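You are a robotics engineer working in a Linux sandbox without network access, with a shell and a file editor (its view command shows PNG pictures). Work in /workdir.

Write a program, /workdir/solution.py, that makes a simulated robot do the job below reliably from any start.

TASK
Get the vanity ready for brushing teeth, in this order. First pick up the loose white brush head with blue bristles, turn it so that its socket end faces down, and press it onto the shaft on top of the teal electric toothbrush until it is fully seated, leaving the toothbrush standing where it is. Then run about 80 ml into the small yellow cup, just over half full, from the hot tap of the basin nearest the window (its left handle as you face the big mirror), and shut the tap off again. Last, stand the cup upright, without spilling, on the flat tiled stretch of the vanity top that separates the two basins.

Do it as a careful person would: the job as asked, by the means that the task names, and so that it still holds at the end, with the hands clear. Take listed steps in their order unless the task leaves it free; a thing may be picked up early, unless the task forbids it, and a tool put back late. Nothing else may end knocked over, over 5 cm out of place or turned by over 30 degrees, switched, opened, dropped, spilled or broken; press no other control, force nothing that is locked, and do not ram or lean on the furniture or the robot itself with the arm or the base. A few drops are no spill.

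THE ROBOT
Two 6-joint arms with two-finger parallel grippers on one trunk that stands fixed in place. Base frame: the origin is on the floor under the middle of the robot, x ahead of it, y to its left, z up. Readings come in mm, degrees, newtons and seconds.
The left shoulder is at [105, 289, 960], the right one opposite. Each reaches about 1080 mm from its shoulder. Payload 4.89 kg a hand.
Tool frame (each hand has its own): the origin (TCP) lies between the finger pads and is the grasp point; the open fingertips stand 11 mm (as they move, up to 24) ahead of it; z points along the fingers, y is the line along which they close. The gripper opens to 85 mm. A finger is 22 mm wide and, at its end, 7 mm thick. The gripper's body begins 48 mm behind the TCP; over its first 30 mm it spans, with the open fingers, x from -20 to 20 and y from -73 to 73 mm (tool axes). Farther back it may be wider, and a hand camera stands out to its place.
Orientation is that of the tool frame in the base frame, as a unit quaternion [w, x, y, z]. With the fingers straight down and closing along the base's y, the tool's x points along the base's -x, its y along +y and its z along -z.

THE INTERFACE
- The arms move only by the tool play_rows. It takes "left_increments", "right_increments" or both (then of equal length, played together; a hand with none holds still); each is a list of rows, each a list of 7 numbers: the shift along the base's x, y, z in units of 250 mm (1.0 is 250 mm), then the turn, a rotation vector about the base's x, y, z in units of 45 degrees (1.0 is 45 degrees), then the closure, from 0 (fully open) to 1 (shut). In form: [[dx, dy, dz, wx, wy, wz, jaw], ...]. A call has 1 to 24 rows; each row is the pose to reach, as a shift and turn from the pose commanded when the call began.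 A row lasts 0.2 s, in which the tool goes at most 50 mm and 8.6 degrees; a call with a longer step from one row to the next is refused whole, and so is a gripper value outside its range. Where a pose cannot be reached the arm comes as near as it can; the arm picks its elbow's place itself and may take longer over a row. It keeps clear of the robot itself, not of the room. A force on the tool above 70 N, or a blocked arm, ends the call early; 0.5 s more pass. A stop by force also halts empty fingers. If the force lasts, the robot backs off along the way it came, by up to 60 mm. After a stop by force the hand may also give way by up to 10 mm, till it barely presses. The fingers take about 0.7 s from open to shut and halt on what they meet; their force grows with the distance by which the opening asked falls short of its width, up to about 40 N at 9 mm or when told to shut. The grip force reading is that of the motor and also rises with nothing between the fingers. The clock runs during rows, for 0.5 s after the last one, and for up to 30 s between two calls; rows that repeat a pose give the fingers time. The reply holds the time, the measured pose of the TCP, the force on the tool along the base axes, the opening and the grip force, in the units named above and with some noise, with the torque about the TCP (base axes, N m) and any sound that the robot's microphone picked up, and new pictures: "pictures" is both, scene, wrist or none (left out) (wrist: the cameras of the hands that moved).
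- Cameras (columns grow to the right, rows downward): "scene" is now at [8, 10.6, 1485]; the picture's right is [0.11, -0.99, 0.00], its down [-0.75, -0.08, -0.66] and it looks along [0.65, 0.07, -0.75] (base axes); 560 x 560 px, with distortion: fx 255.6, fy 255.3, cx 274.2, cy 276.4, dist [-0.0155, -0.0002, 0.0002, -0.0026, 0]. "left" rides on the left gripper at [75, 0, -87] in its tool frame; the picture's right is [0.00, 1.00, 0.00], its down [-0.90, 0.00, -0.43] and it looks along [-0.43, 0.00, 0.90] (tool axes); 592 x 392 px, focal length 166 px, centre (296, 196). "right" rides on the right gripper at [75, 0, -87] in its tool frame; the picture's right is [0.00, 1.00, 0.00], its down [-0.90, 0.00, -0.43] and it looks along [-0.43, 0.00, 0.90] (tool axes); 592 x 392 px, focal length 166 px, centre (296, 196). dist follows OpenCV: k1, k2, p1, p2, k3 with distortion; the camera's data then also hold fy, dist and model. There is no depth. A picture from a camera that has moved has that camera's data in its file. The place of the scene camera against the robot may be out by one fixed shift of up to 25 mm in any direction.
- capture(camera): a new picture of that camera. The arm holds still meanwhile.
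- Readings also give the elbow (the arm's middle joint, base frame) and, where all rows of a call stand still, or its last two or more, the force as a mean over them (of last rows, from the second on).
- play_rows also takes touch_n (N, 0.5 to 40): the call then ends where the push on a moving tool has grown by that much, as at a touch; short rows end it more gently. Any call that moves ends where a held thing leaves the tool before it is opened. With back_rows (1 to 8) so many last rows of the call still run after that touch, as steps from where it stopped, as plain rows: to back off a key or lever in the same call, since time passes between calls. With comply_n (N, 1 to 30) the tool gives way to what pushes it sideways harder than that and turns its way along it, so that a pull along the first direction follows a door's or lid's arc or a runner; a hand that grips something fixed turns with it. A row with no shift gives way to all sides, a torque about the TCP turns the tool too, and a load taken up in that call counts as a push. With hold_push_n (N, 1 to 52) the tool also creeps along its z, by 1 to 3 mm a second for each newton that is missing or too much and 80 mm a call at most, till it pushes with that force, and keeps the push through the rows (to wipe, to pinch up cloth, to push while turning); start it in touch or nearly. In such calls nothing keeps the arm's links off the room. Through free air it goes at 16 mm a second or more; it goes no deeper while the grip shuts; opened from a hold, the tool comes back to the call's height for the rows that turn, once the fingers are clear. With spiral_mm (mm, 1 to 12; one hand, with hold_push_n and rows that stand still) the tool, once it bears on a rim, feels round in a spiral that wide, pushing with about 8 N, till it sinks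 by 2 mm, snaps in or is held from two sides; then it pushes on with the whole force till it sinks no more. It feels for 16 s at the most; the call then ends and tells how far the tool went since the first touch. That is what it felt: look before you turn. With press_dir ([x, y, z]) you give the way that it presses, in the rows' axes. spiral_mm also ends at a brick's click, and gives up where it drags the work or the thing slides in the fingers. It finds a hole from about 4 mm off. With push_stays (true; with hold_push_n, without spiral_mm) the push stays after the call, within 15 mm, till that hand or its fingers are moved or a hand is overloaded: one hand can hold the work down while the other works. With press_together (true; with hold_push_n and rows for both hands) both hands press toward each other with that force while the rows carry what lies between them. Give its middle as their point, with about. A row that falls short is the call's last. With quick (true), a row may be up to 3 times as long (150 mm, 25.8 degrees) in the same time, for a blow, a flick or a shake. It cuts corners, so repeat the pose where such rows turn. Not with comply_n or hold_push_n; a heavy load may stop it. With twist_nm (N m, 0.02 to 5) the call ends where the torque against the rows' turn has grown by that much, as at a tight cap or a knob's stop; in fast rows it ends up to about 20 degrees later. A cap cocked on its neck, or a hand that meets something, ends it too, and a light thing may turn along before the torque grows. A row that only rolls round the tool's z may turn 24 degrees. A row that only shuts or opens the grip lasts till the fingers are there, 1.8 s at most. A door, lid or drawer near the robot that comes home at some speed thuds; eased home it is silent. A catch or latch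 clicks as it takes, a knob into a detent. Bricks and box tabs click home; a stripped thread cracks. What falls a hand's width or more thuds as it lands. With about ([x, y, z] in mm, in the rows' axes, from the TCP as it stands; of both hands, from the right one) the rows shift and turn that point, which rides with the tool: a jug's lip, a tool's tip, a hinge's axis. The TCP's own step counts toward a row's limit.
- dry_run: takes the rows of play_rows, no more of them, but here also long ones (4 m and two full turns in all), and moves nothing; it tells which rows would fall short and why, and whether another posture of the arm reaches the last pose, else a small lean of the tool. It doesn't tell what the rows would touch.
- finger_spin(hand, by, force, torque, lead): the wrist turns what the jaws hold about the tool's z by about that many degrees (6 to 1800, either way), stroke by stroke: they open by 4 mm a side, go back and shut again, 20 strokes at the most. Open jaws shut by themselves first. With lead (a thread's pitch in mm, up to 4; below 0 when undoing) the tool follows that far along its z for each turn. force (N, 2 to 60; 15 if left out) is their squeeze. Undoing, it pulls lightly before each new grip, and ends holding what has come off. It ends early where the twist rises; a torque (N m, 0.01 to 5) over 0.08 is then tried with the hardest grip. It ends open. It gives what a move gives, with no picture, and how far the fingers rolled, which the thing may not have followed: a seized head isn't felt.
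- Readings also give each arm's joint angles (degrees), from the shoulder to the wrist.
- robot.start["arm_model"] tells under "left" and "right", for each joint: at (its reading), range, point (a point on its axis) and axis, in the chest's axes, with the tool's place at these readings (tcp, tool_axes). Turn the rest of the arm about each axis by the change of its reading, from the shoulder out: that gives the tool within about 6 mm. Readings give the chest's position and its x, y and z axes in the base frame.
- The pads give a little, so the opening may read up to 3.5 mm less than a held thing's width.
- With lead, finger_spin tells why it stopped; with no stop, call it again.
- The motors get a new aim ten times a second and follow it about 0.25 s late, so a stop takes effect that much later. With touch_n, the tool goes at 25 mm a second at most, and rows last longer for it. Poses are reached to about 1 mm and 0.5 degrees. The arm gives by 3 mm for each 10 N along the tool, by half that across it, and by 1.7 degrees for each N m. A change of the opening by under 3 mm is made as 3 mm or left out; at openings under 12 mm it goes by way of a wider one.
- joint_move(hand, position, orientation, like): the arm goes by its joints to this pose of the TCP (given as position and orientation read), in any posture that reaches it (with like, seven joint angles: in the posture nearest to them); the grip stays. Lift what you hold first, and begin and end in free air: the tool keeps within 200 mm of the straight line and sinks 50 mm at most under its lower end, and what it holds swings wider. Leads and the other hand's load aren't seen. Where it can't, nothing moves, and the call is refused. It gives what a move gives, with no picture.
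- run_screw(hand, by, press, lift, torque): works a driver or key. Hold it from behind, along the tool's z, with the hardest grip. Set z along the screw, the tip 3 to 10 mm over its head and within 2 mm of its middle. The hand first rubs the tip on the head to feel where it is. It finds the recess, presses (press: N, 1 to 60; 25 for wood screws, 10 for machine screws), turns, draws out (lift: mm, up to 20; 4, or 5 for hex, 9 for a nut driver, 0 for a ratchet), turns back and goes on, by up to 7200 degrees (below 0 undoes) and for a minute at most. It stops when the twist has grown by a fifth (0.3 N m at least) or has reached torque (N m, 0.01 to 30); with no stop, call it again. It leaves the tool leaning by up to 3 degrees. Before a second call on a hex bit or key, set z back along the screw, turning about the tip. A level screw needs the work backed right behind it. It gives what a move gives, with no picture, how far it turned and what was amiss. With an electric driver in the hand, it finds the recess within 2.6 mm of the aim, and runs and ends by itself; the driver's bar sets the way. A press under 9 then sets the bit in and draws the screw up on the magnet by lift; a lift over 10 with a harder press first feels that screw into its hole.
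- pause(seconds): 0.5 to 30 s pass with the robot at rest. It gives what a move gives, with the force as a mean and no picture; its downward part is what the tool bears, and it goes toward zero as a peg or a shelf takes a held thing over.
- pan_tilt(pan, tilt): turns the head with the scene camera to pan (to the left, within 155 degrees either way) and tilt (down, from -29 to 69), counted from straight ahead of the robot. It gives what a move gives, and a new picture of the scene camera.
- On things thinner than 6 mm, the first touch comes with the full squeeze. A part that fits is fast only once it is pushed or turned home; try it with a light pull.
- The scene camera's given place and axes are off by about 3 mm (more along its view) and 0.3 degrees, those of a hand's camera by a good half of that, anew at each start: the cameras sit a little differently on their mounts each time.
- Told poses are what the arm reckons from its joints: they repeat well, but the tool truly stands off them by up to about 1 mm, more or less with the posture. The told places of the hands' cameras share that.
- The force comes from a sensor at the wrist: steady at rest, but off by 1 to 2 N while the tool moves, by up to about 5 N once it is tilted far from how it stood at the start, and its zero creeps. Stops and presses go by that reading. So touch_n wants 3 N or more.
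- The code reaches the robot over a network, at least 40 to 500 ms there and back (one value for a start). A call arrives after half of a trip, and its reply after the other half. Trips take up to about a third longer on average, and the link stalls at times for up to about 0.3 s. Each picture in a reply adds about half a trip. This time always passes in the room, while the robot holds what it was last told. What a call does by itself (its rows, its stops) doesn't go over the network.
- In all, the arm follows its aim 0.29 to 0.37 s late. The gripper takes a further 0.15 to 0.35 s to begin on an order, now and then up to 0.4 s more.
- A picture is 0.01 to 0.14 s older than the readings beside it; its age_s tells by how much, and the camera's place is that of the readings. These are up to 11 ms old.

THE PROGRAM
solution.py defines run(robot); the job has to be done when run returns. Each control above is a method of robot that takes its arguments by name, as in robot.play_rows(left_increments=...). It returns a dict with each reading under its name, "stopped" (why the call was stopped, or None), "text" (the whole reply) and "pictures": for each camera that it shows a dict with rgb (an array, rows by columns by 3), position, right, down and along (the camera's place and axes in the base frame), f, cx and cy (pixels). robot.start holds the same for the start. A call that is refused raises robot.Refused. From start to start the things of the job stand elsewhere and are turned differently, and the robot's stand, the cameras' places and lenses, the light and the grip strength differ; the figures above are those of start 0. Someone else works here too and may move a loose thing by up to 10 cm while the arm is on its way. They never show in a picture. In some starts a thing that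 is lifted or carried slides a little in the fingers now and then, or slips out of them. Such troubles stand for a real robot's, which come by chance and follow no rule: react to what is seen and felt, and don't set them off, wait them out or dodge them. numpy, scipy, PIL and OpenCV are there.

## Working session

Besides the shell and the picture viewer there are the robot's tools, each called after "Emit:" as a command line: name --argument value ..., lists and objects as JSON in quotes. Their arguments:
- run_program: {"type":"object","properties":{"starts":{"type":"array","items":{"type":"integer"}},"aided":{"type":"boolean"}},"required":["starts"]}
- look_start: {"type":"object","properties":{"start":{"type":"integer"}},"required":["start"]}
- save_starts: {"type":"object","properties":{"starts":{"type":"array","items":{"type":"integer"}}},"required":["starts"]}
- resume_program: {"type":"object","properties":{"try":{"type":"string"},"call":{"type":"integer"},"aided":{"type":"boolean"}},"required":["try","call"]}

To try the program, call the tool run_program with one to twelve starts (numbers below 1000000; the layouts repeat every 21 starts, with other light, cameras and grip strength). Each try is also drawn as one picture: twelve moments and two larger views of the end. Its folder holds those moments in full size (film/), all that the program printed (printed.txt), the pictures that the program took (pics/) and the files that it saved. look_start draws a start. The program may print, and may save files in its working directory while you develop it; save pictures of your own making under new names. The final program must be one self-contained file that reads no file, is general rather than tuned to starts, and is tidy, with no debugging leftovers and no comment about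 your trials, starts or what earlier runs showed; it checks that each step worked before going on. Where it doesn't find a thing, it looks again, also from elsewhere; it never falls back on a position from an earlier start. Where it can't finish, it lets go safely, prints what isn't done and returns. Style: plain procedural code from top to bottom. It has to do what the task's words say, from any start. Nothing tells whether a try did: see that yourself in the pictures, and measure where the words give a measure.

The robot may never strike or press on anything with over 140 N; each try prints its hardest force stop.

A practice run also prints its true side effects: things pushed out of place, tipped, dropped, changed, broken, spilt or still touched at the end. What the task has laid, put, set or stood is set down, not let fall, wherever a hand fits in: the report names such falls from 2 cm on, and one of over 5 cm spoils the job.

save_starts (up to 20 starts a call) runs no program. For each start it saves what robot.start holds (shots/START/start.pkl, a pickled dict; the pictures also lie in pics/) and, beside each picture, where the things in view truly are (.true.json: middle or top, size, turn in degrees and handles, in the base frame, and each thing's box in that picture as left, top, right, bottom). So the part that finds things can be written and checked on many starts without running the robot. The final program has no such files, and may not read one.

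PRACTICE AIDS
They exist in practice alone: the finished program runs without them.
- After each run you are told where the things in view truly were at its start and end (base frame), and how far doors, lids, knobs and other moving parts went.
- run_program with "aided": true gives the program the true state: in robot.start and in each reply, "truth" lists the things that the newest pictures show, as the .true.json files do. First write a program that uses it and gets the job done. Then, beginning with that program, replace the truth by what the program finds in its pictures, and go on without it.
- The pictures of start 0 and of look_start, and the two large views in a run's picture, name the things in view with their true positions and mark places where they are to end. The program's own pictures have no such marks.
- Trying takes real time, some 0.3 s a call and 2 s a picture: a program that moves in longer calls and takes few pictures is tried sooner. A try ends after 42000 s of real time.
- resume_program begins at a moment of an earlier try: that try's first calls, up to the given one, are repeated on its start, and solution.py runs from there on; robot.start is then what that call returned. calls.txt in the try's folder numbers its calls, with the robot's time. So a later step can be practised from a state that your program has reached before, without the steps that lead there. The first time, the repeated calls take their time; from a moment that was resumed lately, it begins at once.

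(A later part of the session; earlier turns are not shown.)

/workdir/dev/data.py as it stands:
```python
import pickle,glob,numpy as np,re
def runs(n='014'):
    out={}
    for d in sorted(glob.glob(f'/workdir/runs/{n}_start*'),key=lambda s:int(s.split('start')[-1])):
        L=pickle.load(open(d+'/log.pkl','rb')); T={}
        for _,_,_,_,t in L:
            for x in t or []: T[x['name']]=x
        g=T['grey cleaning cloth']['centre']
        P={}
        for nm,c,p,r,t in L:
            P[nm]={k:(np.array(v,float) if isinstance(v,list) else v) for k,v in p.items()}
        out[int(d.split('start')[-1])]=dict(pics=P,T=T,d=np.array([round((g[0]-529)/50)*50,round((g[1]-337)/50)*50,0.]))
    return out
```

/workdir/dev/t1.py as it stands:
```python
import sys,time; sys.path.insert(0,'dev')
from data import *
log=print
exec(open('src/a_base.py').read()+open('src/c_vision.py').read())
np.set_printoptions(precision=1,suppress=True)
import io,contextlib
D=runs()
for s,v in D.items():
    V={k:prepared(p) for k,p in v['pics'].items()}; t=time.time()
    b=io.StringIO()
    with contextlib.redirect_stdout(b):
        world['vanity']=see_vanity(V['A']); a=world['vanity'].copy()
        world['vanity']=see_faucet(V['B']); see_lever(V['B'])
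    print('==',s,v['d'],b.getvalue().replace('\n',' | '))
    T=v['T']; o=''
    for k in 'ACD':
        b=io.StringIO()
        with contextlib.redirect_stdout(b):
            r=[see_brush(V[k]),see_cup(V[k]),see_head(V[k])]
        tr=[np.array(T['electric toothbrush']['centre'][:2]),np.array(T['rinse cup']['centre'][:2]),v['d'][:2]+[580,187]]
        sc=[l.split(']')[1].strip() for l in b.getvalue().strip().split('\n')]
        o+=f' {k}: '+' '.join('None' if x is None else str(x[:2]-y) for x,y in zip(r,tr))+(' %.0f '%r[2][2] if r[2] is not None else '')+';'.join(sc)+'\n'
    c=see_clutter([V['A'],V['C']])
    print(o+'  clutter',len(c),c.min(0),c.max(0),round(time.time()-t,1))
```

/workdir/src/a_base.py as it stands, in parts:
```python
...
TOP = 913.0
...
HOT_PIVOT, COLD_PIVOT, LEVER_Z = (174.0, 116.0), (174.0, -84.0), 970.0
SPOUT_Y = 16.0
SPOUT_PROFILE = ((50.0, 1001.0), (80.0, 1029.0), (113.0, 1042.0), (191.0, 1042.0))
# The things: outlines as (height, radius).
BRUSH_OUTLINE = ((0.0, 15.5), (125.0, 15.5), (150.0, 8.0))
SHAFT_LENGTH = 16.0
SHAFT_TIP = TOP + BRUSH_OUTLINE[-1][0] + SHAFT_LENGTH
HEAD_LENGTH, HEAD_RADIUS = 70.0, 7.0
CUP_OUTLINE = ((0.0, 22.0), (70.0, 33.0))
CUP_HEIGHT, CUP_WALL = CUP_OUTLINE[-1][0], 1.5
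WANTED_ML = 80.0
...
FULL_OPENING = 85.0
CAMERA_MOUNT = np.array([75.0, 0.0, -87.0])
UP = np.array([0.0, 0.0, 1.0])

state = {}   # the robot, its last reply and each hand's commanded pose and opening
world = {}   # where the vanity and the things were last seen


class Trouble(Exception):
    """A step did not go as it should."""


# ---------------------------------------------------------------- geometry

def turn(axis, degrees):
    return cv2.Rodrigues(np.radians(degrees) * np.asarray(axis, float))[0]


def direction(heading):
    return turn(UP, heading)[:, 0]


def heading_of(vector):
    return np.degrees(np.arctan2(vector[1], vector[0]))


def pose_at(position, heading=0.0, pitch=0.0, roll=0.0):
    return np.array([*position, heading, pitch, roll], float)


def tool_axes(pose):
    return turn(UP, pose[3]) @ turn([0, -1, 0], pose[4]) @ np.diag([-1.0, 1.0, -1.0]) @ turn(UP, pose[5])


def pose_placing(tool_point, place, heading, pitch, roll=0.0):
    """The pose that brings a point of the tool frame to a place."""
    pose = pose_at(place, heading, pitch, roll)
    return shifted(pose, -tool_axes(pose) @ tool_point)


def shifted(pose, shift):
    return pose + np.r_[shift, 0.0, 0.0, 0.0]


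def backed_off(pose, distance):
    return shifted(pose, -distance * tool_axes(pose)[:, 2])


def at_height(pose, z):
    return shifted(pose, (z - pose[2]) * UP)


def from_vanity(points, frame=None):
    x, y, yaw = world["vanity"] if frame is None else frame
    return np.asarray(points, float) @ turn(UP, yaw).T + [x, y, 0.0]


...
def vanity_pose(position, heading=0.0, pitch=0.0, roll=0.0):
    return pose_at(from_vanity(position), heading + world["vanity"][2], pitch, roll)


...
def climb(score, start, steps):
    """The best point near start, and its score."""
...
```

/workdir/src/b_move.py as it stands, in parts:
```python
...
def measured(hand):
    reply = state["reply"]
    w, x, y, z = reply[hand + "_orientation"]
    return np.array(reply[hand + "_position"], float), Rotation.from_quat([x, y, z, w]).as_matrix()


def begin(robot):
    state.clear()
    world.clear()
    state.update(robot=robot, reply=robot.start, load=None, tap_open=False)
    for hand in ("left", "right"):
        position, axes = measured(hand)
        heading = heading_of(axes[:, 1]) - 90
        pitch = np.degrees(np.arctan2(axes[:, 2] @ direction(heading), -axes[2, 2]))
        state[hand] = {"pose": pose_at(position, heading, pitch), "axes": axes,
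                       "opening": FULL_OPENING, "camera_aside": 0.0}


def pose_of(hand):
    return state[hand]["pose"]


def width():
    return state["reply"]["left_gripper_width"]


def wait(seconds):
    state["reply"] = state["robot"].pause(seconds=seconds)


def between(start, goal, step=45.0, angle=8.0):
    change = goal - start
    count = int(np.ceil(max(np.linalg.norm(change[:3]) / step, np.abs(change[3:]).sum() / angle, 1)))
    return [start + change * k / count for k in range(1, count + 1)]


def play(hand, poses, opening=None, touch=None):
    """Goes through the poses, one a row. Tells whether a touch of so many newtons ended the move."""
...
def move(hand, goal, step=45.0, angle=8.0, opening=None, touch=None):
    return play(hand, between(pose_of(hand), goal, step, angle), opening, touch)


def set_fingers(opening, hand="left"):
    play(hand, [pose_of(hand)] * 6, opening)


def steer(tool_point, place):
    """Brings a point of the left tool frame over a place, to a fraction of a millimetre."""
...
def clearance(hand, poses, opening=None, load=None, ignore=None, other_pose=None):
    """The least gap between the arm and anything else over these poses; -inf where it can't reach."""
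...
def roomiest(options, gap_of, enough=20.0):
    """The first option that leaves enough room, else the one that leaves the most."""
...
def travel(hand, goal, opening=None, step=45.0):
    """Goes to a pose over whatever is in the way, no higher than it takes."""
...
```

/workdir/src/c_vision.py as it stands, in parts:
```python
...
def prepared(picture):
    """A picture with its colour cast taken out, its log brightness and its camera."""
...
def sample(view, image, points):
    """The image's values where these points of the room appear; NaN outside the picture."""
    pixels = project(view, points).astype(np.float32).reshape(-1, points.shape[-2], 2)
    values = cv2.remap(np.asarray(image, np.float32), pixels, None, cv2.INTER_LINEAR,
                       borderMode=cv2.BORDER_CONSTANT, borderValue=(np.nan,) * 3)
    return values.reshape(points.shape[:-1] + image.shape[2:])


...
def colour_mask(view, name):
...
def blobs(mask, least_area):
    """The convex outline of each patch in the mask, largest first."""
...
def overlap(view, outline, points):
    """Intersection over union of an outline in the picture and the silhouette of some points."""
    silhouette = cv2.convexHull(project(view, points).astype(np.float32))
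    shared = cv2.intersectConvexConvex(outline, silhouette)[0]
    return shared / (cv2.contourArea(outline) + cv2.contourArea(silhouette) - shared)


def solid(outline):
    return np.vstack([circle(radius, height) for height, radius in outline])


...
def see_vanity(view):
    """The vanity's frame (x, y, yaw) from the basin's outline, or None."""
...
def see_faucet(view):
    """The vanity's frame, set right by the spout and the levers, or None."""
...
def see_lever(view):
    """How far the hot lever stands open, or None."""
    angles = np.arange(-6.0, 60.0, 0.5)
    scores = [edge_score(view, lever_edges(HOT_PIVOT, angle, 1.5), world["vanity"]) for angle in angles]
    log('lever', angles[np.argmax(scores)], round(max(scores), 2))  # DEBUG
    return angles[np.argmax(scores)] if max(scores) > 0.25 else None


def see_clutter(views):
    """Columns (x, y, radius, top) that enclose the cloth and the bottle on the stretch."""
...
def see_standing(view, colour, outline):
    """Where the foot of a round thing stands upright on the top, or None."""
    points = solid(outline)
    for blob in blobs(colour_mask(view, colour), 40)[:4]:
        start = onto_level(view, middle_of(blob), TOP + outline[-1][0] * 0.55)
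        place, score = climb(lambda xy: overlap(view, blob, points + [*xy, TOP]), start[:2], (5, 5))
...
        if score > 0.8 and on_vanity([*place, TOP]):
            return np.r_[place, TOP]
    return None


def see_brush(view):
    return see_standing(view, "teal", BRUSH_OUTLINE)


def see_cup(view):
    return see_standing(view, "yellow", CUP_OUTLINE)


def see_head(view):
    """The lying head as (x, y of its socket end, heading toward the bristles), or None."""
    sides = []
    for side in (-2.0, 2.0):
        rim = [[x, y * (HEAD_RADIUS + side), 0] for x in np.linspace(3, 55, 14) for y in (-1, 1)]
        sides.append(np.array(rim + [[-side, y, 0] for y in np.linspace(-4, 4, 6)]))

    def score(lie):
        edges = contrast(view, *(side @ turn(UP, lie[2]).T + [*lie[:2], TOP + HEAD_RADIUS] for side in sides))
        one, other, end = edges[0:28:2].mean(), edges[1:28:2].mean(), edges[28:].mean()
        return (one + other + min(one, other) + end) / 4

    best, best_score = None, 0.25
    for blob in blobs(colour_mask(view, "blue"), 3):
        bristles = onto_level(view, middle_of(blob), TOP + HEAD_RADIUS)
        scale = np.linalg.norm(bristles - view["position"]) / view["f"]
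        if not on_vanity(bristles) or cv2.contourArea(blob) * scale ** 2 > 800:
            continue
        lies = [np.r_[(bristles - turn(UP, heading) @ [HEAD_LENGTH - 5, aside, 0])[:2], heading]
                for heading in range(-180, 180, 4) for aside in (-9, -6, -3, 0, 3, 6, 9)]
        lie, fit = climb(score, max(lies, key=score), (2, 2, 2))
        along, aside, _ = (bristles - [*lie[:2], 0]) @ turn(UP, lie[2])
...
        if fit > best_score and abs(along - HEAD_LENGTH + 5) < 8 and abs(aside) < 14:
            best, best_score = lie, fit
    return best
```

View /tmp/a.png

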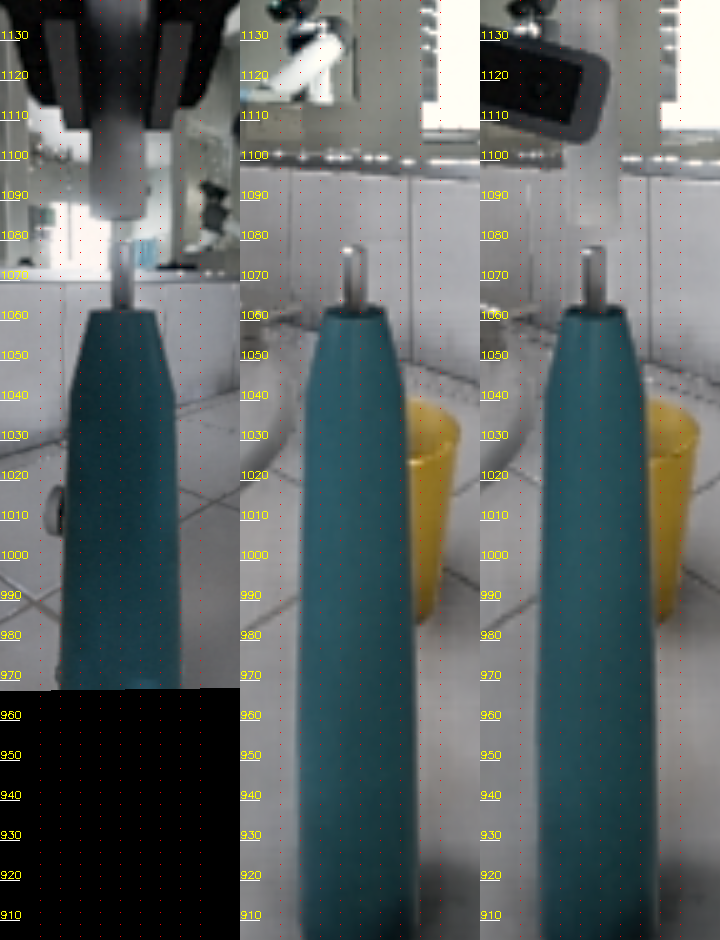

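```bash
cd /workdir; python - <<'E'
s=open('src/a_base.py').read()
s=s.replace("BRUSH_OUTLINE = ((0.0, 15.5), (125.0, 15.5), (150.0, 8.0))","BRUSH_OUTLINE = ((0.0, 15.0), (55.0, 15.0), (127.0, 13.0), (150.0, 8.2))")
s=s.replace("CUP_HEIGHT, CUP_WALL = CUP_OUTLINE[-1][0], 1.5","CUP_HEIGHT, CUP_WALL, CUP_BOTTOM = CUP_OUTLINE[-1][0], 1.5, 2.0")
open('src/a_base.py','w').write(s)
s=open('src/c_vision.py').read()
s=s.replace('''        log('head', lie.round(1), round(fit, 2), round(along), round(aside))  # DEBUG
        if fit > best_score and abs(along - HEAD_LENGTH + 5) < 8 and abs(aside) < 14:''','''        tube = sample(view, view["light"], sides[0] @ turn(UP, lie[2]).T + [*lie[:2], TOP + HEAD_RADIUS])
        white = np.median(tube) - np.median(view["light"][:int(view["centre"][1])])
        log('head', lie.round(1), round(fit, 2), round(along), round(aside), round(white, 2))  # DEBUG
        if fit > best_score and white > -0.15 and abs(along - HEAD_LENGTH + 5) < 8 and abs(aside) < 14:''')
s=s.replace("best, best_score = None, 0.25","best, best_score = None, 0.4")
s=s.replace("        log(colour, place.round(1), round(score, 2))  # DEBUG\n","        if score > .5: log('  ', colour, place.round(1), round(score, 2))  # DEBUG\n")
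s+='''# ---------------------------------------------------------------- measuring

def edge_shifts(view, line, outward, slack, sign):
    """For each point of a line, how far outward the red rises (sign 1) or falls (-1); NaN if nowhere."""
    steps = np.arange(-slack - 2, slack + 2, 0.1)
    red = cv2.GaussianBlur(view["rgb"][..., 0], (0, 0), 0.6)
    strip = np.nan_to_num(sample(view, red, line[:, None] + steps[:, None] * outward))
    slope = sign * np.gradient(cv2.GaussianBlur(strip, (21, 1), 3), steps, axis=1)
    peak, at = slope.max(1), steps[slope.argmax(1)]
    weight = (slope - peak[:, None] / 2).clip(0) * (np.abs(steps - at[:, None]) < 2.5) + 1e-9
    return np.where((peak > 4) & (np.abs(at) < slack), weight @ steps / weight.sum(1), np.nan)


def side_shifts(view, axis, radii, across, slack, sign):
    """How far the two edges of a round thing lie along across from where its axis would put them."""
    return [side * edge_shifts(view, axis + side * np.outer(radii, across), side * across, slack, sign)
            for side in (-1, 1)]


def agreed(values, spread):
    """The middle of the values if most of them are there and agree, else None."""
    known = values[~np.isnan(values)]
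    if len(known) < 0.4 * len(values):
        return None
    close = known[np.abs(known - np.median(known)) < spread]
    return close.mean() if len(close) >= 0.4 * len(values) else None


def sight_line(view, place):
    """Level unit vectors from the camera toward a place and across that."""
    along = direction(heading_of(place - view["position"]))
    return along, np.cross(along, UP)


def fingers_aside(view, hand):
    """How far along the tool's y the middle between the open fingers seems to lie, or None."""
    position, axes = measured(hand)
    axis = position + np.linspace([-11, 0, -20], [-11, 0, 6], 27) @ axes.T
    shifts = side_shifts(view, axis, np.full(len(axis), FULL_OPENING / 2), axes[:, 1], 6, -1)
    return agreed(np.mean(shifts, axis=0), 0.5)


def brush_aside(view, foot, heights):
    """How far across the line of sight the toothbrush's axis lies from where it was thought, or None."""
    radii = np.interp(heights, *np.transpose(BRUSH_OUTLINE))
    shifts = side_shifts(view, foot + np.outer(heights, UP), radii, sight_line(view, foot)[1], 6, 1)
    log('   brush edges', np.nanmedian(shifts, axis=1), np.nanstd(np.mean(shifts, axis=0)).round(2), np.isnan(np.mean(shifts, axis=0)).sum())  # DEBUG
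    return agreed(np.mean(shifts, axis=0), 0.5)


def head_before_brush(view, socket):
    """The held head against the teal body: (shift across the view, lean, shift up, whether both sides show)."""
    along, across = sight_line(view, socket)
    heights = np.arange(4.0, 23.0)
    shifts = side_shifts(view, socket + np.outer(heights, UP), np.full(len(heights), HEAD_RADIUS), across, 9, -1)
    sides = [agreed(shift, 1.5) for shift in shifts]
    log('   head edges', sides, np.mean(shifts, axis=0))  # DEBUG
    if None in sides or abs(sides[0] - sides[1]) > 2.5:
        shown = [side for side in sides if side is not None]
        return (max(shown, key=abs), 0.0, 0.0, False) if shown else None
    middle = np.mean(shifts, axis=0)
    good = np.abs(middle - np.mean(sides)) < 2
    if good.sum() < 6:
        return None
    lean = np.degrees(np.polyfit(heights[good], middle[good], 1)[0])
    aside = np.median(middle[good])
    rim = socket - HEAD_RADIUS * along + np.outer(aside + np.linspace(-2.5, 2.5, 7), across)
    end = agreed(edge_shifts(view, rim, -UP, 14, -1), 1.5)
    return None if end is None else (aside, lean, -end, True)


def water_in_cup(view):
    """The millilitres in the held cup, or None while the water is too low to be seen."""
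    outlines = blobs(colour_mask(view, "yellow"), 1500)
    if not outlines:
        raise Trouble("the cup is not in the hand")
    points = solid(CUP_OUTLINE)
    foot, fit = climb(lambda place: overlap(view, outlines[0], points + place),
                      measured("left")[0] - CUP_HEIGHT * UP, (3, 3, 3))
    if fit < 0.85:
        raise Trouble("the cup does not hang upright in the hand")
    along, across = sight_line(view, foot)
    heights, radii = np.transpose(CUP_OUTLINE)
    levels = np.arange(20.0, CUP_HEIGHT - 2, 0.25)
    inner = np.interp(levels, heights, radii) - CUP_WALL
    far_side = np.array([np.cos(a) * along + np.sin(a) * across for a in np.radians(np.linspace(-24, 24, 17))])
    wall = foot + inner[:, None, None] * far_side + levels[:, None, None] * UP
    rise = (foot[2] + CUP_HEIGHT - wall[..., 2:]) / (view["position"][2] - wall[..., 2:])
    at_rim = wall + rise * (view["position"] - wall) - foot
    shown = np.linalg.norm(at_rim[..., :2], axis=2) < radii[-1] - CUP_WALL - 3
    saturation = sample(view, cv2.cvtColor(view["rgb"] + 4, cv2.COLOR_RGB2HSV)[..., 1], wall)
    rows = shown.sum(1) >= 5
    wet = np.array([np.median(row[mask]) for row, mask in zip(saturation[rows], shown[rows])])
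    log('   cup in hand', (foot + CUP_HEIGHT * UP - measured("left")[0]), round(fit, 2), levels[rows][0], (100 * wet[::8]).astype(int))  # DEBUG
    split = np.cumsum(np.r_[0, 0.58 - wet]).argmax()
    if split < 4:
        return None
    level = levels[rows][0] + 0.25 * split
    low, high = np.interp([CUP_BOTTOM, level], heights, radii) - CUP_WALL
    log('   level', level)  # DEBUG
    return np.pi / 3000 * (level - CUP_BOTTOM) * (low * low + low * high + high * high)


'''
open('src/c_vision.py','w').write(s)
E
cat > src/d_steps.py <<'E'
# ---------------------------------------------------------------- looking about

def look(hand="left"):
    """Takes a picture with a hand's camera, and notes where it shows the toothbrush and the cup."""
    view = prepared(state["robot"].capture(camera=hand)["pictures"][hand])
    view["position"] -= state[hand]["camera_aside"] * measured(hand)[1][:, 1]
    view["found"] = {}
    if "vanity" in world:
        view["found"] = {"brush": see_brush(view), "cup": None if state["load_name"] == "cup" else see_cup(view)}
        world.update({name: place for name, place in view["found"].items() if place is not None})
    return view


def park_right_hand():
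    travel("right", pose_at(RIGHT_REST), FULL_OPENING)


def survey_vanity():
    """Finds the vanity and what stands on it, and centres the left camera by its fingers."""
    move("right", at_height(pose_of("right"), RIGHT_REST[2]))
    move("right", pose_at(RIGHT_REST))
    for place in FIRST_LOOKS:
        move("left", pose_at(place), opening=FULL_OPENING)
        views = [look()]
        frame = see_vanity(views[0])
        if frame is not None:
            break
    else:
        raise Trouble("the basin was not found")
    world["vanity"] = frame
    asides = [fingers_aside(views[0], "left")]
    for place, heading, pitch in STRETCH_LOOKS[:2]:
        move("left", vanity_pose(place, heading, pitch))
        views.append(look())
        asides.append(fingers_aside(views[-1], "left"))
    log('fingers', asides)  # DEBUG
    state["left"]["camera_aside"] = np.median([aside for aside in asides if aside is not None] or [0.0])
    world["clutter"] = see_clutter(views)


def search(name, see, hand="left"):
    """Looks for a thing from one place after another."""
    looks = [vanity_pose(*spot) for spot in STRETCH_LOOKS]
    last = world.get(name)
    if last is not None:
        looks[:2] = sorted(looks[:2], key=lambda pose: abs(pose[0] - last[0] + 20))
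    for pose in looks:
        if clearance(hand, [pose], FULL_OPENING) > 0:
            travel(hand, pose, FULL_OPENING)
            found = see(look(hand))
            if found is not None:
                world[name] = found
                return found
    raise Trouble("the %s was not found" % name)


# ---------------------------------------------------------------- holding

def take_hold(name, opening, least, most, balls):
    set_fingers(opening)
    log('   grip', name, width(), state['reply']['left_finger_force'])  # DEBUG
    if not least < width() < most:
        raise Trouble("the fingers did not close on the " + name)
    state.update(load_name=name, load=balls, load_width=width())


def holds(name):
    if state["load_name"] and abs(width() - state["load_width"]) > 5:
        state.update(load_name=None, load=None)
    return state["load_name"] == name


def let_go(opening):
    state.update(load_name=None, load=None)
    set_fingers(opening)


def persist(step, tries=5):
    """Does a step, and after trouble draws the left hand clear and does it again."""
    for left in reversed(range(tries)):
        try:
            return step()
        except Trouble as trouble:
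            if not left:
                raise
            print("Trying again:", trouble)
            draw_clear()


def draw_clear():
    holds(None)
    if state["load_name"] is None:
        set_fingers(min(FULL_OPENING, width() + 30))
        move("left", backed_off(pose_of("left"), 40), step=10)
    move("left", shifted(pose_of("left"), 30 * UP), step=10, touch=10)


# ---------------------------------------------------------------- the brush head

def head_grasp(lie, pitch):
    """The pose at which the shut fingertips would just meet the top, astride the lying head."""
    grip = np.r_[lie[:2], TOP + HEAD_RADIUS] + HEAD_GRIP * direction(lie[2])
    lean = np.radians(abs(pitch))
    reach = 24 - (HEAD_RADIUS - 11 * np.sin(lean)) / np.cos(lean)
    return pose_placing([0, 0, reach], grip, (lie[2] + 180) % 360 - 180, pitch)


def pick_head():
    """Takes the head off the top, and notes its socket in the tool frame and the pitch that stands it up."""
    lie = search("head", see_head)
    for _ in range(4):
        pitch = roomiest((-15, -20, -10, -26, -5), lambda pitch: clearance(
            "left", [shifted(head_grasp(lie, pitch), z * UP) for z in (100, 50, 0)], 40.0), 6.0)
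        travel("left", shifted(head_grasp(lie, pitch), 100 * UP), 40.0)
        for height in (100, 35):
            move("left", shifted(head_grasp(lie, pitch), height * UP), step=20)
            before, lie = lie, see_head(look())
            if lie is None:
                raise Trouble("the head is no longer where it was")
            if np.linalg.norm((lie - before) * [1, 1, 0]) > 12:
                break
        else:
            break
    grasp = head_grasp(lie, pitch)
    move("left", shifted(grasp, 22 * UP), step=10, opening=32.0)
    if not move("left", shifted(grasp, -5 * UP), step=2.5, touch=4) or pose_of("left")[2] > grasp[2] + 5:
        raise Trouble("the fingers did not meet the top beside the head")
    log('   touched', pose_of('left')[2] - grasp[2], measured('left')[0][2] - grasp[2])  # DEBUG
    move("left", shifted(pose_of("left"), 1.2 * UP))
    position, axes = measured("left")
    socket = (np.r_[lie[:2], TOP + HEAD_RADIUS] - shifted(grasp, UP)[:3]) @ axes * [1, 0, 1]
    along = direction(lie[2]) @ axes
    take_hold("head", 0.0, 10.5, 16.5, np.array([[*(socket + t * along), 9] for t in range(7, 70, 14)]))
    state.update(socket=socket, upright=90 + pitch)
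    move("left", shifted(pose_of("left"), 25 * UP), step=5)
    if not holds("head"):
        raise Trouble("the head did not come along")


def holding_head(place, heading):
    return pose_placing(state["socket"], place, heading, state["upright"])


def socket_place():
    position, axes = measured("left")
    return position + axes @ state["socket"]


def stations(foot, heading, watch):
    """The watching right hand's pose, and where the socket is shown to it before the toothbrush."""
    camera = foot - 240 * direction(watch) + 255 * UP
    return pose_placing(CAMERA_MOUNT, camera, watch, 50), foot - 38 * direction(watch) + 127 * UP


def plan_fitting(foot):
    """The headings of the holding and the watching hand."""
    def gap_of(headings):
        watcher, shown = stations(foot, *headings)
        tip = np.r_[foot[:2], SHAFT_TIP]
        poses = [holding_head(place, headings[0]) for place in (shown + 60 * UP, shown, tip, tip - 20 * UP)]
        return min(clearance("left", poses + [backed_off(poses[-1], 60)], 14.0, None, "brush", watcher),
                   clearance("right", [watcher], 0.0, other_pose=poses[1]))

    yaw = world["vanity"][2]
    options = [(yaw + heading, yaw + heading + apart) for apart in (90, 105, 75)
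               for heading in (-45, -55, -35, -65, -25, -75, -15, -5)]
    return roomiest(options, gap_of, 15.0)


def sight_socket(foot, heading, watch):
    """Shows the held head to the right camera, sets the socket's place right and gives the toothbrush's."""
    guesses = [5, -10, 15, -20]
    for _ in range(9):
        shown = stations(foot, heading, watch)[1]
        move("left", holding_head(shown, heading), step=15, touch=None)
        view = look("right")
        aside = brush_aside(view, foot, np.arange(60.0, 125.0))
        if aside is None:
            raise Trouble("the toothbrush is no longer where it was")
        across = sight_line(view, foot)[1]
        foot = foot + aside * across
        seen = head_before_brush(view, socket_place())
        log('   sight', round(aside, 2), seen)  # DEBUG
        if seen is None and not guesses:
            break
        shift, lean, rise, whole = seen or (guesses.pop(0), 0.0, 0.0, False)
        ahead = direction(heading)
        state["socket"] = state["socket"] + (ahead * shift / (ahead @ across) + rise * UP) @ measured("left")[1]
        if abs(lean) > 3:
            state["upright"] += lean / (ahead @ across)
        elif whole and abs((socket_place() - foot) @ across) < 1.5 and abs(rise) < 4:
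            return foot, sight_line(view, foot)[0]
    raise Trouble("the head does not show before the toothbrush")


def slip_on(foot, heading):
    """Lowers the socket over the shaft, feeling round the aim if it meets the rim."""
    ring = [direction(heading + angle) for angle in (0, 180, 90, -90, 45, -135, 135, -45)]
    for offset in [0 * UP] + [1.3 * way for way in ring]:
        move("left", shifted(pose_of("left"), (SHAFT_TIP + 6 - socket_place()[2]) * UP), step=5)
        steer(state["socket"], foot + offset)
        touched = move("left", shifted(pose_of("left"), -14 * UP), step=1.5, touch=3.5)
        log('   poke', offset, touched, socket_place() - foot - (SHAFT_TIP - TOP) * UP, state['reply']['left_force'])  # DEBUG
        if not touched or socket_place()[2] < SHAFT_TIP - 5:
            return
    raise Trouble("the socket did not find the shaft")


def push_home(most_force, most_travel):
    """Presses down step by step, then eases off. Tells whether the head snapped home."""
    rest, snapped = state["reply"]["left_force"][2], False
    for _ in range(int(most_travel / 2.5)):
        move("left", shifted(pose_of("left"), -2.5 * UP))
        force = state["reply"]["left_force"][2] - rest
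        log('   push', measured('left')[0][2], state['reply']['left_force'], [l for l in state['reply']['text'].split('\n') if 'heard' in l])  # DEBUG
        if snapped or force > most_force:
            break
        snapped = "snap" in state["reply"]["text"]
    snapped = snapped or "snap" in state["reply"]["text"]
    move("left", at_height(pose_of("left"), measured("left")[0][2]), step=5)
    return snapped


def press_from_above(foot, heading):
    """Presses the head that sits on the shaft home with the side of the shut fingers."""
    seated = SHAFT_TIP - SHAFT_LENGTH + HEAD_LENGTH
    side = np.array([11.0, 0.0, 6.0])
    over = pose_placing(side, [*foot[:2], seated + 25], heading, 80)
    travel("left", backed_off(over, 50), 0.0)
    move("left", over, step=15)
    steer(side, foot)
    if not move("left", shifted(pose_of("left"), -32 * UP), step=2, touch=4):
        raise Trouble("the head is not on the shaft")
    log('   top at', pose_of('left')[2] - over[2] + 25)  # DEBUG
    snapped = push_home(52, 40)
    proud = pose_of("left")[2] - over[2] + 25
    log('   proud', proud)  # DEBUG
    move("left", over, step=8)
    move("left", backed_off(over, 60), step=20)
    if not snapped and proud > 1:
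        raise Trouble("the head does not go home")


def fit_head():
    if world.get("brush") is None:
        search("brush", see_brush)
    if not state["head_on"] and not holds("head"):
        pick_head()
    for _ in range(4):
        foot = world["brush"]
        heading, watch = plan_fitting(foot)
        travel("right", stations(foot, heading, watch)[0], 0.0)
        seen = look("right")["found"]["brush"]
        if seen is None:
            seen = search_with_right_hand()
        if np.linalg.norm(seen - foot) < 12:
            break
    foot, snapped = world["brush"], False
    if not state["head_on"]:
        travel("left", holding_head(stations(foot, heading, watch)[1] + 60 * UP, heading))
        foot, sight = sight_socket(foot, heading, watch)
        move("left", shifted(pose_of("left"), (SHAFT_TIP + 8 - socket_place()[2]) * UP), step=15)
        move("left", holding_head([*foot[:2], SHAFT_TIP + 8], heading), step=15)
        view = look()
        aside = brush_aside(view, foot, np.arange(110.0, 146.0))
        if aside is None:
            raise Trouble("the toothbrush is no longer where it was")
        foot = foot + sight * aside / (sight @ sight_line(view, foot)[1])
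        log('   holder', aside, foot, state['socket'], state['upright'])  # DEBUG
        slip_on(foot, heading)
        state["head_on"], world["brush_top"] = True, SHAFT_TIP + HEAD_LENGTH - 8
        snapped = push_home(34, 28)
        let_go(45.0)
        move("left", backed_off(pose_of("left"), 60), step=15)
    if not snapped:
        press_from_above(foot, heading)
    if look("right")["found"]["brush"] is None:
        raise Trouble("the toothbrush is not seen standing")
    park_right_hand()


def search_with_right_hand():
    """Finds the toothbrush again while the left hand is full."""
    for y, heading in ((-560, 30), (-620, 0), (-480, 60)):
        pose = vanity_pose([-100, y, 1270], heading, 20)
        if clearance("right", [pose], FULL_OPENING) > 10:
            travel("right", pose, FULL_OPENING)
            seen = look("right")["found"]["brush"]
            if seen is not None:
                return seen
    raise Trouble("the toothbrush was not found")


# ---------------------------------------------------------------- the tap

def lever_grasp(angle):
    grip = np.r_[HOT_PIVOT, LEVER_Z + 5] + turn(UP, angle) @ [-2.0, 45.0, 0.0]
    return vanity_pose(grip, angle, 20, 90)


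def read_lever():
    """Looks at the faucet; with the tap shut, that also sets the vanity's frame right."""
    for place in FAUCET_LOOKS:
        travel("left", vanity_pose(place, 0, 20), FULL_OPENING)
        view = look()
        if not state["tap_open"]:
            frame = see_faucet(view)
            if frame is None:
                continue
            world["vanity"] = frame
        angle = see_lever(view)
        if angle is not None:
            return angle
    raise Trouble("the hot lever was not found")


def turn_lever(start, goal):
    def aloft(angle, back, up):
        return shifted(lever_grasp(angle), up * UP - back * direction(world["vanity"][2]))

    travel("left", aloft(start, 40, 120), 60.0)
    move("left", aloft(start, 15, 45))
    move("left", lever_grasp(start), step=12)
    set_fingers(34.0)
    gripped = 35 < width() < 46
    log('   lever grip', width(), state['reply']['left_force'])  # DEBUG
    if gripped:
        state["tap_open"] = True
        play("left", [lever_grasp(angle) for angle in np.linspace(start, goal, 2 + int(abs(goal - start) / 3))[1:]])
        log('   turned', state['reply']['left_force'], state['reply']['left_moment'])  # DEBUG
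    set_fingers(60.0)
    move("left", aloft(goal if gripped else start, 15, 45), step=20)
    move("left", aloft(goal if gripped else start, 50, 130))


def open_tap():
    for _ in range(5):
        angle = read_lever()
        if state["tap_open"] and abs(angle - state["trickle"]) < 2.5:
            return
        turn_lever(angle if state["tap_open"] else 0.0, state["trickle"] + 1)
    raise Trouble("the hot tap does not open")


def shut_tap():
    angle = read_lever()
    for _ in range(4):
        turn_lever(angle, -3.0)
        angle = read_lever()
        if angle < 2.5:
            state["tap_open"] = False
            return
    raise Trouble("the hot tap does not shut")


# ---------------------------------------------------------------- the cup

def cup_grasp(foot, heading):
    return pose_at(foot + CUP_HEIGHT * UP, heading, CUP_PITCH)


def cup_balls():
    down = -UP @ tool_axes(cup_grasp(np.zeros(3), 0))
    return np.array([[*(16 * down), 34], [*(46 * down), 27]])


def room_at_cup(foot, heading):
    """The gap round the open hand at a cup that stands here, and on its way to and from it."""
    grasp = cup_grasp(foot, heading)
    return min(clearance("left", [backed_off(grasp, back) for back in (90, 45, 0)], FULL_OPENING, None, "cup"),
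               clearance("left", [shifted(grasp, z * UP) for z in (0, 30)], 66.0, cup_balls(), "cup"))


def cup_headings():
    return world["vanity"][2] + np.array([-20, -35, -5, -50, 10, -65, -80, 25, -95, 40, -110, 55, 70])


def pick_cup(foot):
    for _ in range(4):
        heading = roomiest(cup_headings(), lambda heading: room_at_cup(foot, heading))
        travel("left", backed_off(cup_grasp(foot, heading), 90), FULL_OPENING)
        for back in (90, 35):
            move("left", backed_off(cup_grasp(foot, heading), back), step=20)
            before, foot = foot, look()["found"]["cup"]
            if foot is None:
                foot = search("cup", see_cup)
                break
            if np.linalg.norm(foot - before) > 12:
                break
        else:
            break
    else:
        raise Trouble("the cup does not stay in one place")
    move("left", backed_off(cup_grasp(foot, heading), 30))
    if move("left", cup_grasp(foot, heading), step=4, touch=5):
        raise Trouble("a finger met the cup")
    take_hold("cup", 50.0, 60, 69, cup_balls())
    world["cup"] = None
    move("left", shifted(pose_of("left"), 12 * UP), step=4)


def stand_cup(places):
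    """Sets the held cup down on the first of these places that has room, and makes sure that it stands."""
    options = [(from_vanity([*place, TOP]), heading) for place in places for heading in cup_headings()]
    foot, heading = roomiest(options, lambda option: room_at_cup(*option))
    grasp = cup_grasp(foot, heading)
    travel("left", shifted(grasp, 15 * UP), step=22)
    if not move("left", shifted(grasp, -15 * UP), step=2.5, touch=4):
        raise Trouble("the cup did not meet the top")
    log('   set down', pose_of('left')[2] - grasp[2])  # DEBUG
    let_go(FULL_OPENING)
    move("left", backed_off(pose_of("left"), 30), step=8)
    move("left", backed_off(grasp, 90), step=25)
    world["cup"] = foot
    seen = look()["found"]["cup"]
    if seen is None or np.linalg.norm(seen - foot) > 20:
        raise Trouble("the cup is not seen standing where it was set down")


def clock():
    return state["reply"]["time"]


def catch_water():
    """Holds the cup in the stream till it has the wanted amount."""
    under = vanity_pose([SPOUT_PROFILE[0][0] - 16, SPOUT_Y, 940], 0, CUP_PITCH)
    beside = vanity_pose([SPOUT_PROFILE[0][0] - 66, SPOUT_Y, 940], 0, CUP_PITCH)
    travel("left", at_height(beside, TOP + CUP_HEIGHT + 55), step=25)
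    move("left", beside, step=20)
    volume, spent = water_in_cup(look()), 0.0
    while volume is None:
        if spent > 90:
            raise Trouble("no water comes into the cup")
        move("left", under, step=15)
        began = clock() - 0.6
        wait(1.0)
        empty = state["reply"]["left_mean force"][2]
        log('   under', state['reply']['left_mean force'], measured('left')[0] - under[:3])  # DEBUG
        while clock() - began < 45 and water_in_cup(look()) is None:
            wait(0.7)
            log('   t', round(clock() - began, 1), round(empty - state['reply']['left_mean force'][2], 2))  # DEBUG
            if empty - state["reply"]["left_mean force"][2] > 0.55:
                break
        move("left", beside, step=15)
        spent += clock() - began - 0.7
        wait(1.0)
        volume = water_in_cup(look())
    flow = volume / spent if spent else 8.0
    for _ in range(8):
        log('volume', round(volume, 1), 'flow', round(flow, 2))  # DEBUG
        if volume > WANTED_ML - 3.5:
            break
        rows = int(np.clip(((WANTED_ML - volume) / flow * 0.9 - 0.5) / 0.2, 0, 16))
        play("left", between(beside, under, 13) + [under] * rows + between(under, beside, 13))
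        wait(1.0)
        volume = water_in_cup(look()) or volume
    move("left", at_height(beside, TOP + CUP_HEIGHT + 55), step=15)
    if abs(volume - WANTED_ML) > 15:
        raise Trouble("the cup holds about %.0f ml" % volume)
    print("The cup holds about %.0f ml." % volume)


def fill_cup():
    if not holds("cup"):
        pick_cup(world["cup"] if world.get("cup") is not None else search("cup", see_cup))
    catch_water()
    stand_cup(PARKING_PLACES)


def place_cup():
    if not holds("cup"):
        pick_cup(world["cup"] if world.get("cup") is not None else search("cup", see_cup))
    stand_cup(GOAL_PLACES)


# ---------------------------------------------------------------- the job

def run(robot):
    begin(robot)
    undone = ["fitting the brush head", "filling the cup", "standing the cup between the basins"]
    try:
        survey_vanity()
        persist(fit_head)
        undone.pop(0)
        search("cup", see_cup)
        persist(open_tap)
        persist(fill_cup)
        persist(shut_tap)
        undone.pop(0)
        persist(place_cup)
        undone.pop(0)
        travel("left", vanity_pose(*STRETCH_LOOKS[0]))
    except (Trouble, robot.Refused) as trouble:
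        print("Stopped:", trouble)
    print("Not done: " + ", ".join(undone) if undone else "Done.")
E
python - <<'E'
s=open('/workdir/src/a_base.py').read()
s=s.replace('''UP = np.array([0.0, 0.0, 1.0])
''','''UP = np.array([0.0, 0.0, 1.0])
HEAD_GRIP = 45.0   # from the socket end
CUP_PITCH = 25.0

# Places in the base frame: the right hand's rest, and where the left hand first looks for the basin.
RIGHT_REST = (380.0, -380.0, 1270.0)
FIRST_LOOKS = ((650, 400, 1250), (600, 550, 1280), (560, 250, 1280))

# Places in the vanity's frame: viewpoints (with heading and pitch), and where the cup may stand.
STRETCH_LOOKS = (((-110, -390, 1250), 0, 5), ((60, -400, 1230), 0, 20), ((-20, -400, 1160), 0, 0),
                 ((-20, -330, 1220), -50, 20), ((-20, -520, 1220), 40, 20), ((-60, -600, 1250), 0, 10),
                 ((0, -150, 1240), 0, 15), ((-40, 100, 1240), 0, 10))
FAUCET_LOOKS = ((126, 53, 1160), (100, 90, 1160), (110, 0, 1180))
PARKING_PLACES = ((178, -232), (-154, 273))
GOAL_PLACES = tuple((x, y) for y in (-380, -440, -500) for x in (150, 90, 30, -30, -90))
''')
open('/workdir/src/a_base.py','w').write(s)
s=open('/workdir/src/b_move.py').read()
s=s.replace('state.update(robot=robot, reply=robot.start, load=None, tap_open=False)','state.update(robot=robot, reply=robot.start, load=None, load_name=None, head_on=False, tap_open=False, trickle=10.5)')
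open('/workdir/src/b_move.py','w').write(s)
E
cat > build.py <<'E'
import sys,re
s=''.join(open(f'/workdir/src/{n}.py').read() for n in ('a_base','b_move','c_vision','d_steps'))
if len(sys.argv)>1 and sys.argv[1]=='final':
    s=''.join(l for l in s.splitlines(True) if '# DEBUG' not in l)
else:
    s+='''

np.set_printoptions(precision=1, suppress=True, linewidth=200)
def log(*a):
    with open('debug.txt', 'a') as f: print(state['reply']['time'], *a, file=f)
'''
    for extra in sys.argv[1:]: s+=open(extra).read()
open('/workdir/solution.py','w').write(s)
compile(s,'solution.py','exec')
E
python build.py; python dev/t1.py | grep -v == | head -24
```

```text
 A: [-1.8 -1.7] [-1.7 -0.7] [-2.8  1.6] 0 0.97;0.96;0.93 63 -11 0.51
 C: [-2.   0.4] [-0.8 -1.3] [-4.2  6.1] -3 0.82;0.95;0.91 66 -8 0.44
 D: [-1.5  0.6] [ 1.2 -0.8] [-1.8  5.2] -3 0.86;0.96;0.82 65 -9 0.28
  clutter 136 [ 504.5 -340.2   12.   928. ] [ 728.6  -20.2   12.  1138. ] 2.6
 A: [-5.2  6.8] [-7.   1.2] [-5.8  5.6] -1 0.91;0.95;0.95 65 -10 0.36
 C: None [-4.7 -1.3] [-4.   5.4] -1 0.69;0.87;0.92 65 -9 0.37
 D: [-3.3  4.3] [-4.1 -0.5] [-3.4  5.3] -1 0.93;0.96;0.92 63 -9 0.47
  clutter 141 [ 494.6 -239.3   12.   928. ] [ 780.2   82.2   12.  1078. ] 3.0
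 A: [-4.7 -0.6] [-4.9 -0.8] None0.9;0.94
 C: [-7.5  0.8] [-4.8 -2. ] [-5.4  4.4] -3 0.89;0.96;0.83 65 -8 0.44
 D: None [-2.9 -1.7] [-4.1  4.2] -1 0.95;0.79 65 -10 0.34
  clutter 140 [ 495.9 -291.1   12.   928. ] [ 877.9   30.7   12.  1123. ] 2.9
 A: [1.1 4. ] [-2.1  2.9] [0.7 5.2] -1 0.93;0.97;0.88 63 -12 0.43;0.74 69 9 -0.42;0.74 64 6 -0.57
 C: None [0.9 0.6] [0.5 6. ] -3 0.97;0.86 64 -8 0.35
 D: [3.  1.3] [-1.8  2.4] [-0.5  5.2] -1 0.91;0.87;0.88 65 -10 0.36;0.8 64 -9 -0.55
  clutter 133 [ 507.3 -335.5   12.   928. ] [ 748.   -15.6   12.  1138. ] 3.4
 A: [-2.3 -0.3] [-2.5 -0.5] None0.94;0.96
 C: [-3.4  0.5] [-0.2 -4.3] [-0.8  0.2] -2 0.83;0.95;0.9 64 -8 0.51
 D: [-4.5  2.6] [-2.7 -2.9] [-1.7  1.4] -0 0.94;0.95;0.87 63 -11 0.39
  clutter 139 [ 500.9 -283.8   12.   928. ] [ 740.3   20.6   12.  1138. ] 3.4
 A: [-6.6  5.3] [-6.7  3.7] [-4.4  4.6] -2 0.9;0.94;0.86 64 -11 0.38
 C: None None [-4.6  4.8] -2 0.79;0.51;0.9 65 -9 0.37
 D: [-6.4  1.1] None [-5.1  3.3] -0 0.91;0.83 64 -10 0.3
  clutter 139 [ 498.7 -336.2   12.   928. ] [ 833.5  -15.3   12.  1138. ] 3.2
```

Emit:
run_program --starts '[0,1]'

```text
start 0: the program ran to its end; ended at 293 s after 219 calls; force stops 0; side effects: none; picture: runs/015_start0/film.png
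truly, at the start (base frame, mm): electric toothbrush middle [688.0, 89.0, 996.0], turned 119.0 degrees; rinse cup middle [775.0, 161.0, 948.0], turned 59.0 degrees; vanity top top [720.0, -60.0, 913.0], turned 0.0 degrees; grey cleaning cloth middle [529.0, 337.0, 926.0], its own corners [[425.0, 253.0, 867.0], [670.0, 289.0, 933.0], [667.0, 368.0, 895.0], [413.0, 414.0, 874.0]], 36% lying open; orange cleaning cloth middle [627.0, -101.0, 945.0], its own corners [[594.0, -234.0, 916.0], [742.0, -111.0, 916.0], [684.0, -11.0, 916.0], [494.0, -50.0, 916.0]], 57% lying open; dish soap bottle lid middle [694.0, -312.0, 1107.0], turned to -0.0 degrees (shut 0.0, open 150.0)
truly, at the end (base frame, mm): electric toothbrush middle [687.0, 90.0, 996.0], turned 119.0 degrees; rinse cup middle [868.0, 136.0, 948.0], turned 93.0 degrees; vanity top top [720.0, -60.0, 913.0], turned 0.0 degrees; worn toothbrush head middle [686.0, 87.0, 1098.0], turned -26.0 degrees; electric toothbrush start button middle [701.0, 97.0, 1013.0], slid to -0.0 (shut 0.0, open 2.0); dish soap bottle lid middle [694.0, -312.0, 1107.0], turned to -0.0 degrees (shut 0.0, open 150.0); orange cleaning cloth middle [627.0, -101.0, 945.0], its own corners [[594.0, -234.0, 916.0], [742.0, -111.0, 916.0], [684.0, -11.0, 916.0], [494.0, -50.0, 916.0]], 57% lying open; grey cleaning cloth middle [529.0, 337.0, 926.0], its own corners [[425.0, 253.0, 867.0], [670.0, 289.0, 933.0], [667.0, 368.0, 895.0], [413.0, 414.0, 874.0]], 36% lying open; dish soap bottle middle [695.0, -312.0, 1008.0], turned -62.0 degrees
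truly, parts that move: dish soap bottle lid turns from 0 (shut) to 150 (open) degrees: -0 at the start, -0 to -0 on the way, -0 at the end; window side cold tap turns from 0 (shut) to 80 (open) degrees: 0 at the start, 0 to 0 on the way, 0 at the end; window side hot tap turns from 0 (shut) to 80 (open) degrees: 0 at the start, 0 to 10.7 on the way, 0 at the end; electric toothbrush start button slides from 0 (shut) to 2 (open) mm: -0 at the start, -0 to -0 on the way, -0 at the end; window side drain stopper slides from 0 (shut) to 8 (open) mm: 0 at the start, 0 to 0 on the way, 0 at the end; window side top vanity drawer slides from 0 (shut) to 350 (open) mm: 0 at the start, 0 to 0 on the way, 0 at the end; window side drain lift rod slides from 0 (shut) to 24 (open) mm: -0 at the start, -0 to -0 on the way, -0 at the end
Trying again: the socket did not find the shaft
The cup holds about 77 ml.
Done.

start 1: the program ran to its end; ended at 204 s after 155 calls; force stops 0; side effects: none; picture: runs/015_start1/film.png
truly, at the start (base frame, mm): electric toothbrush middle [572.0, 113.0, 996.0], turned -102.0 degrees; rinse cup middle [837.0, 278.0, 948.0], turned 31.0 degrees; vanity top top [720.0, 40.0, 913.0], turned 0.0 degrees; orange cleaning cloth middle [627.0, -1.0, 945.0], its own corners [[594.0, -134.0, 916.0], [742.0, -11.0, 916.0], [684.0, 89.0, 916.0], [494.0, 50.0, 916.0]], 57% lying open; grey cleaning cloth middle [529.0, 437.0, 926.0], its own corners [[425.0, 353.0, 867.0], [670.0, 389.0, 933.0], [667.0, 468.0, 895.0], [413.0, 514.0, 874.0]], 36% lying open; worn toothbrush head middle [615.0, 287.0, 920.0], turned 90.0 degrees
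truly, at the end (base frame, mm): electric toothbrush middle [573.0, 113.0, 996.0], turned -101.0 degrees; rinse cup middle [864.0, 233.0, 948.0], turned 50.0 degrees; vanity top top [720.0, 40.0, 913.0], turned 0.0 degrees; worn toothbrush head middle [572.0, 110.0, 1098.0], turned -23.0 degrees; orange cleaning cloth middle [627.0, -1.0, 945.0], its own corners [[594.0, -134.0, 916.0], [742.0, -11.0, 916.0], [684.0, 89.0, 916.0], [494.0, 50.0, 916.0]], 57% lying open; grey cleaning cloth middle [529.0, 437.0, 926.0], its own corners [[425.0, 353.0, 867.0], [670.0, 389.0, 933.0], [667.0, 468.0, 895.0], [413.0, 514.0, 874.0]], 36% lying open
truly, parts that move: window side cold tap turns from 0 (shut) to 80 (open) degrees: 0 at the start, 0 to 0 on the way, 0 at the end; dish soap bottle lid turns from 0 (shut) to 150 (open) degrees: -0 at the start, -0 to -0 on the way, -0 at the end; window side drain stopper slides from 0 (shut) to 8 (open) mm: 0 at the start, 0 to 0 on the way, 0 at the end; electric toothbrush start button slides from 0 (shut) to 2 (open) mm: -0 at the start, -0 to -0 on the way, -0 at the end; window side top vanity drawer slides from 0 (shut) to 350 (open) mm: 0 at the start, 0 to 0 on the way, 0 at the end; window side drain lift rod slides from 0 (shut) to 24 (open) mm: -0 at the start, -0 to -0 on the way, -0 at the end; window side hot tap turns from 0 (shut) to 80 (open) degrees: 0 at the start, 0 to 11.2 on the way, 0 at the end
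Trying again: the head does not show before the toothbrush
The cup holds about 78 ml.
Done.
```

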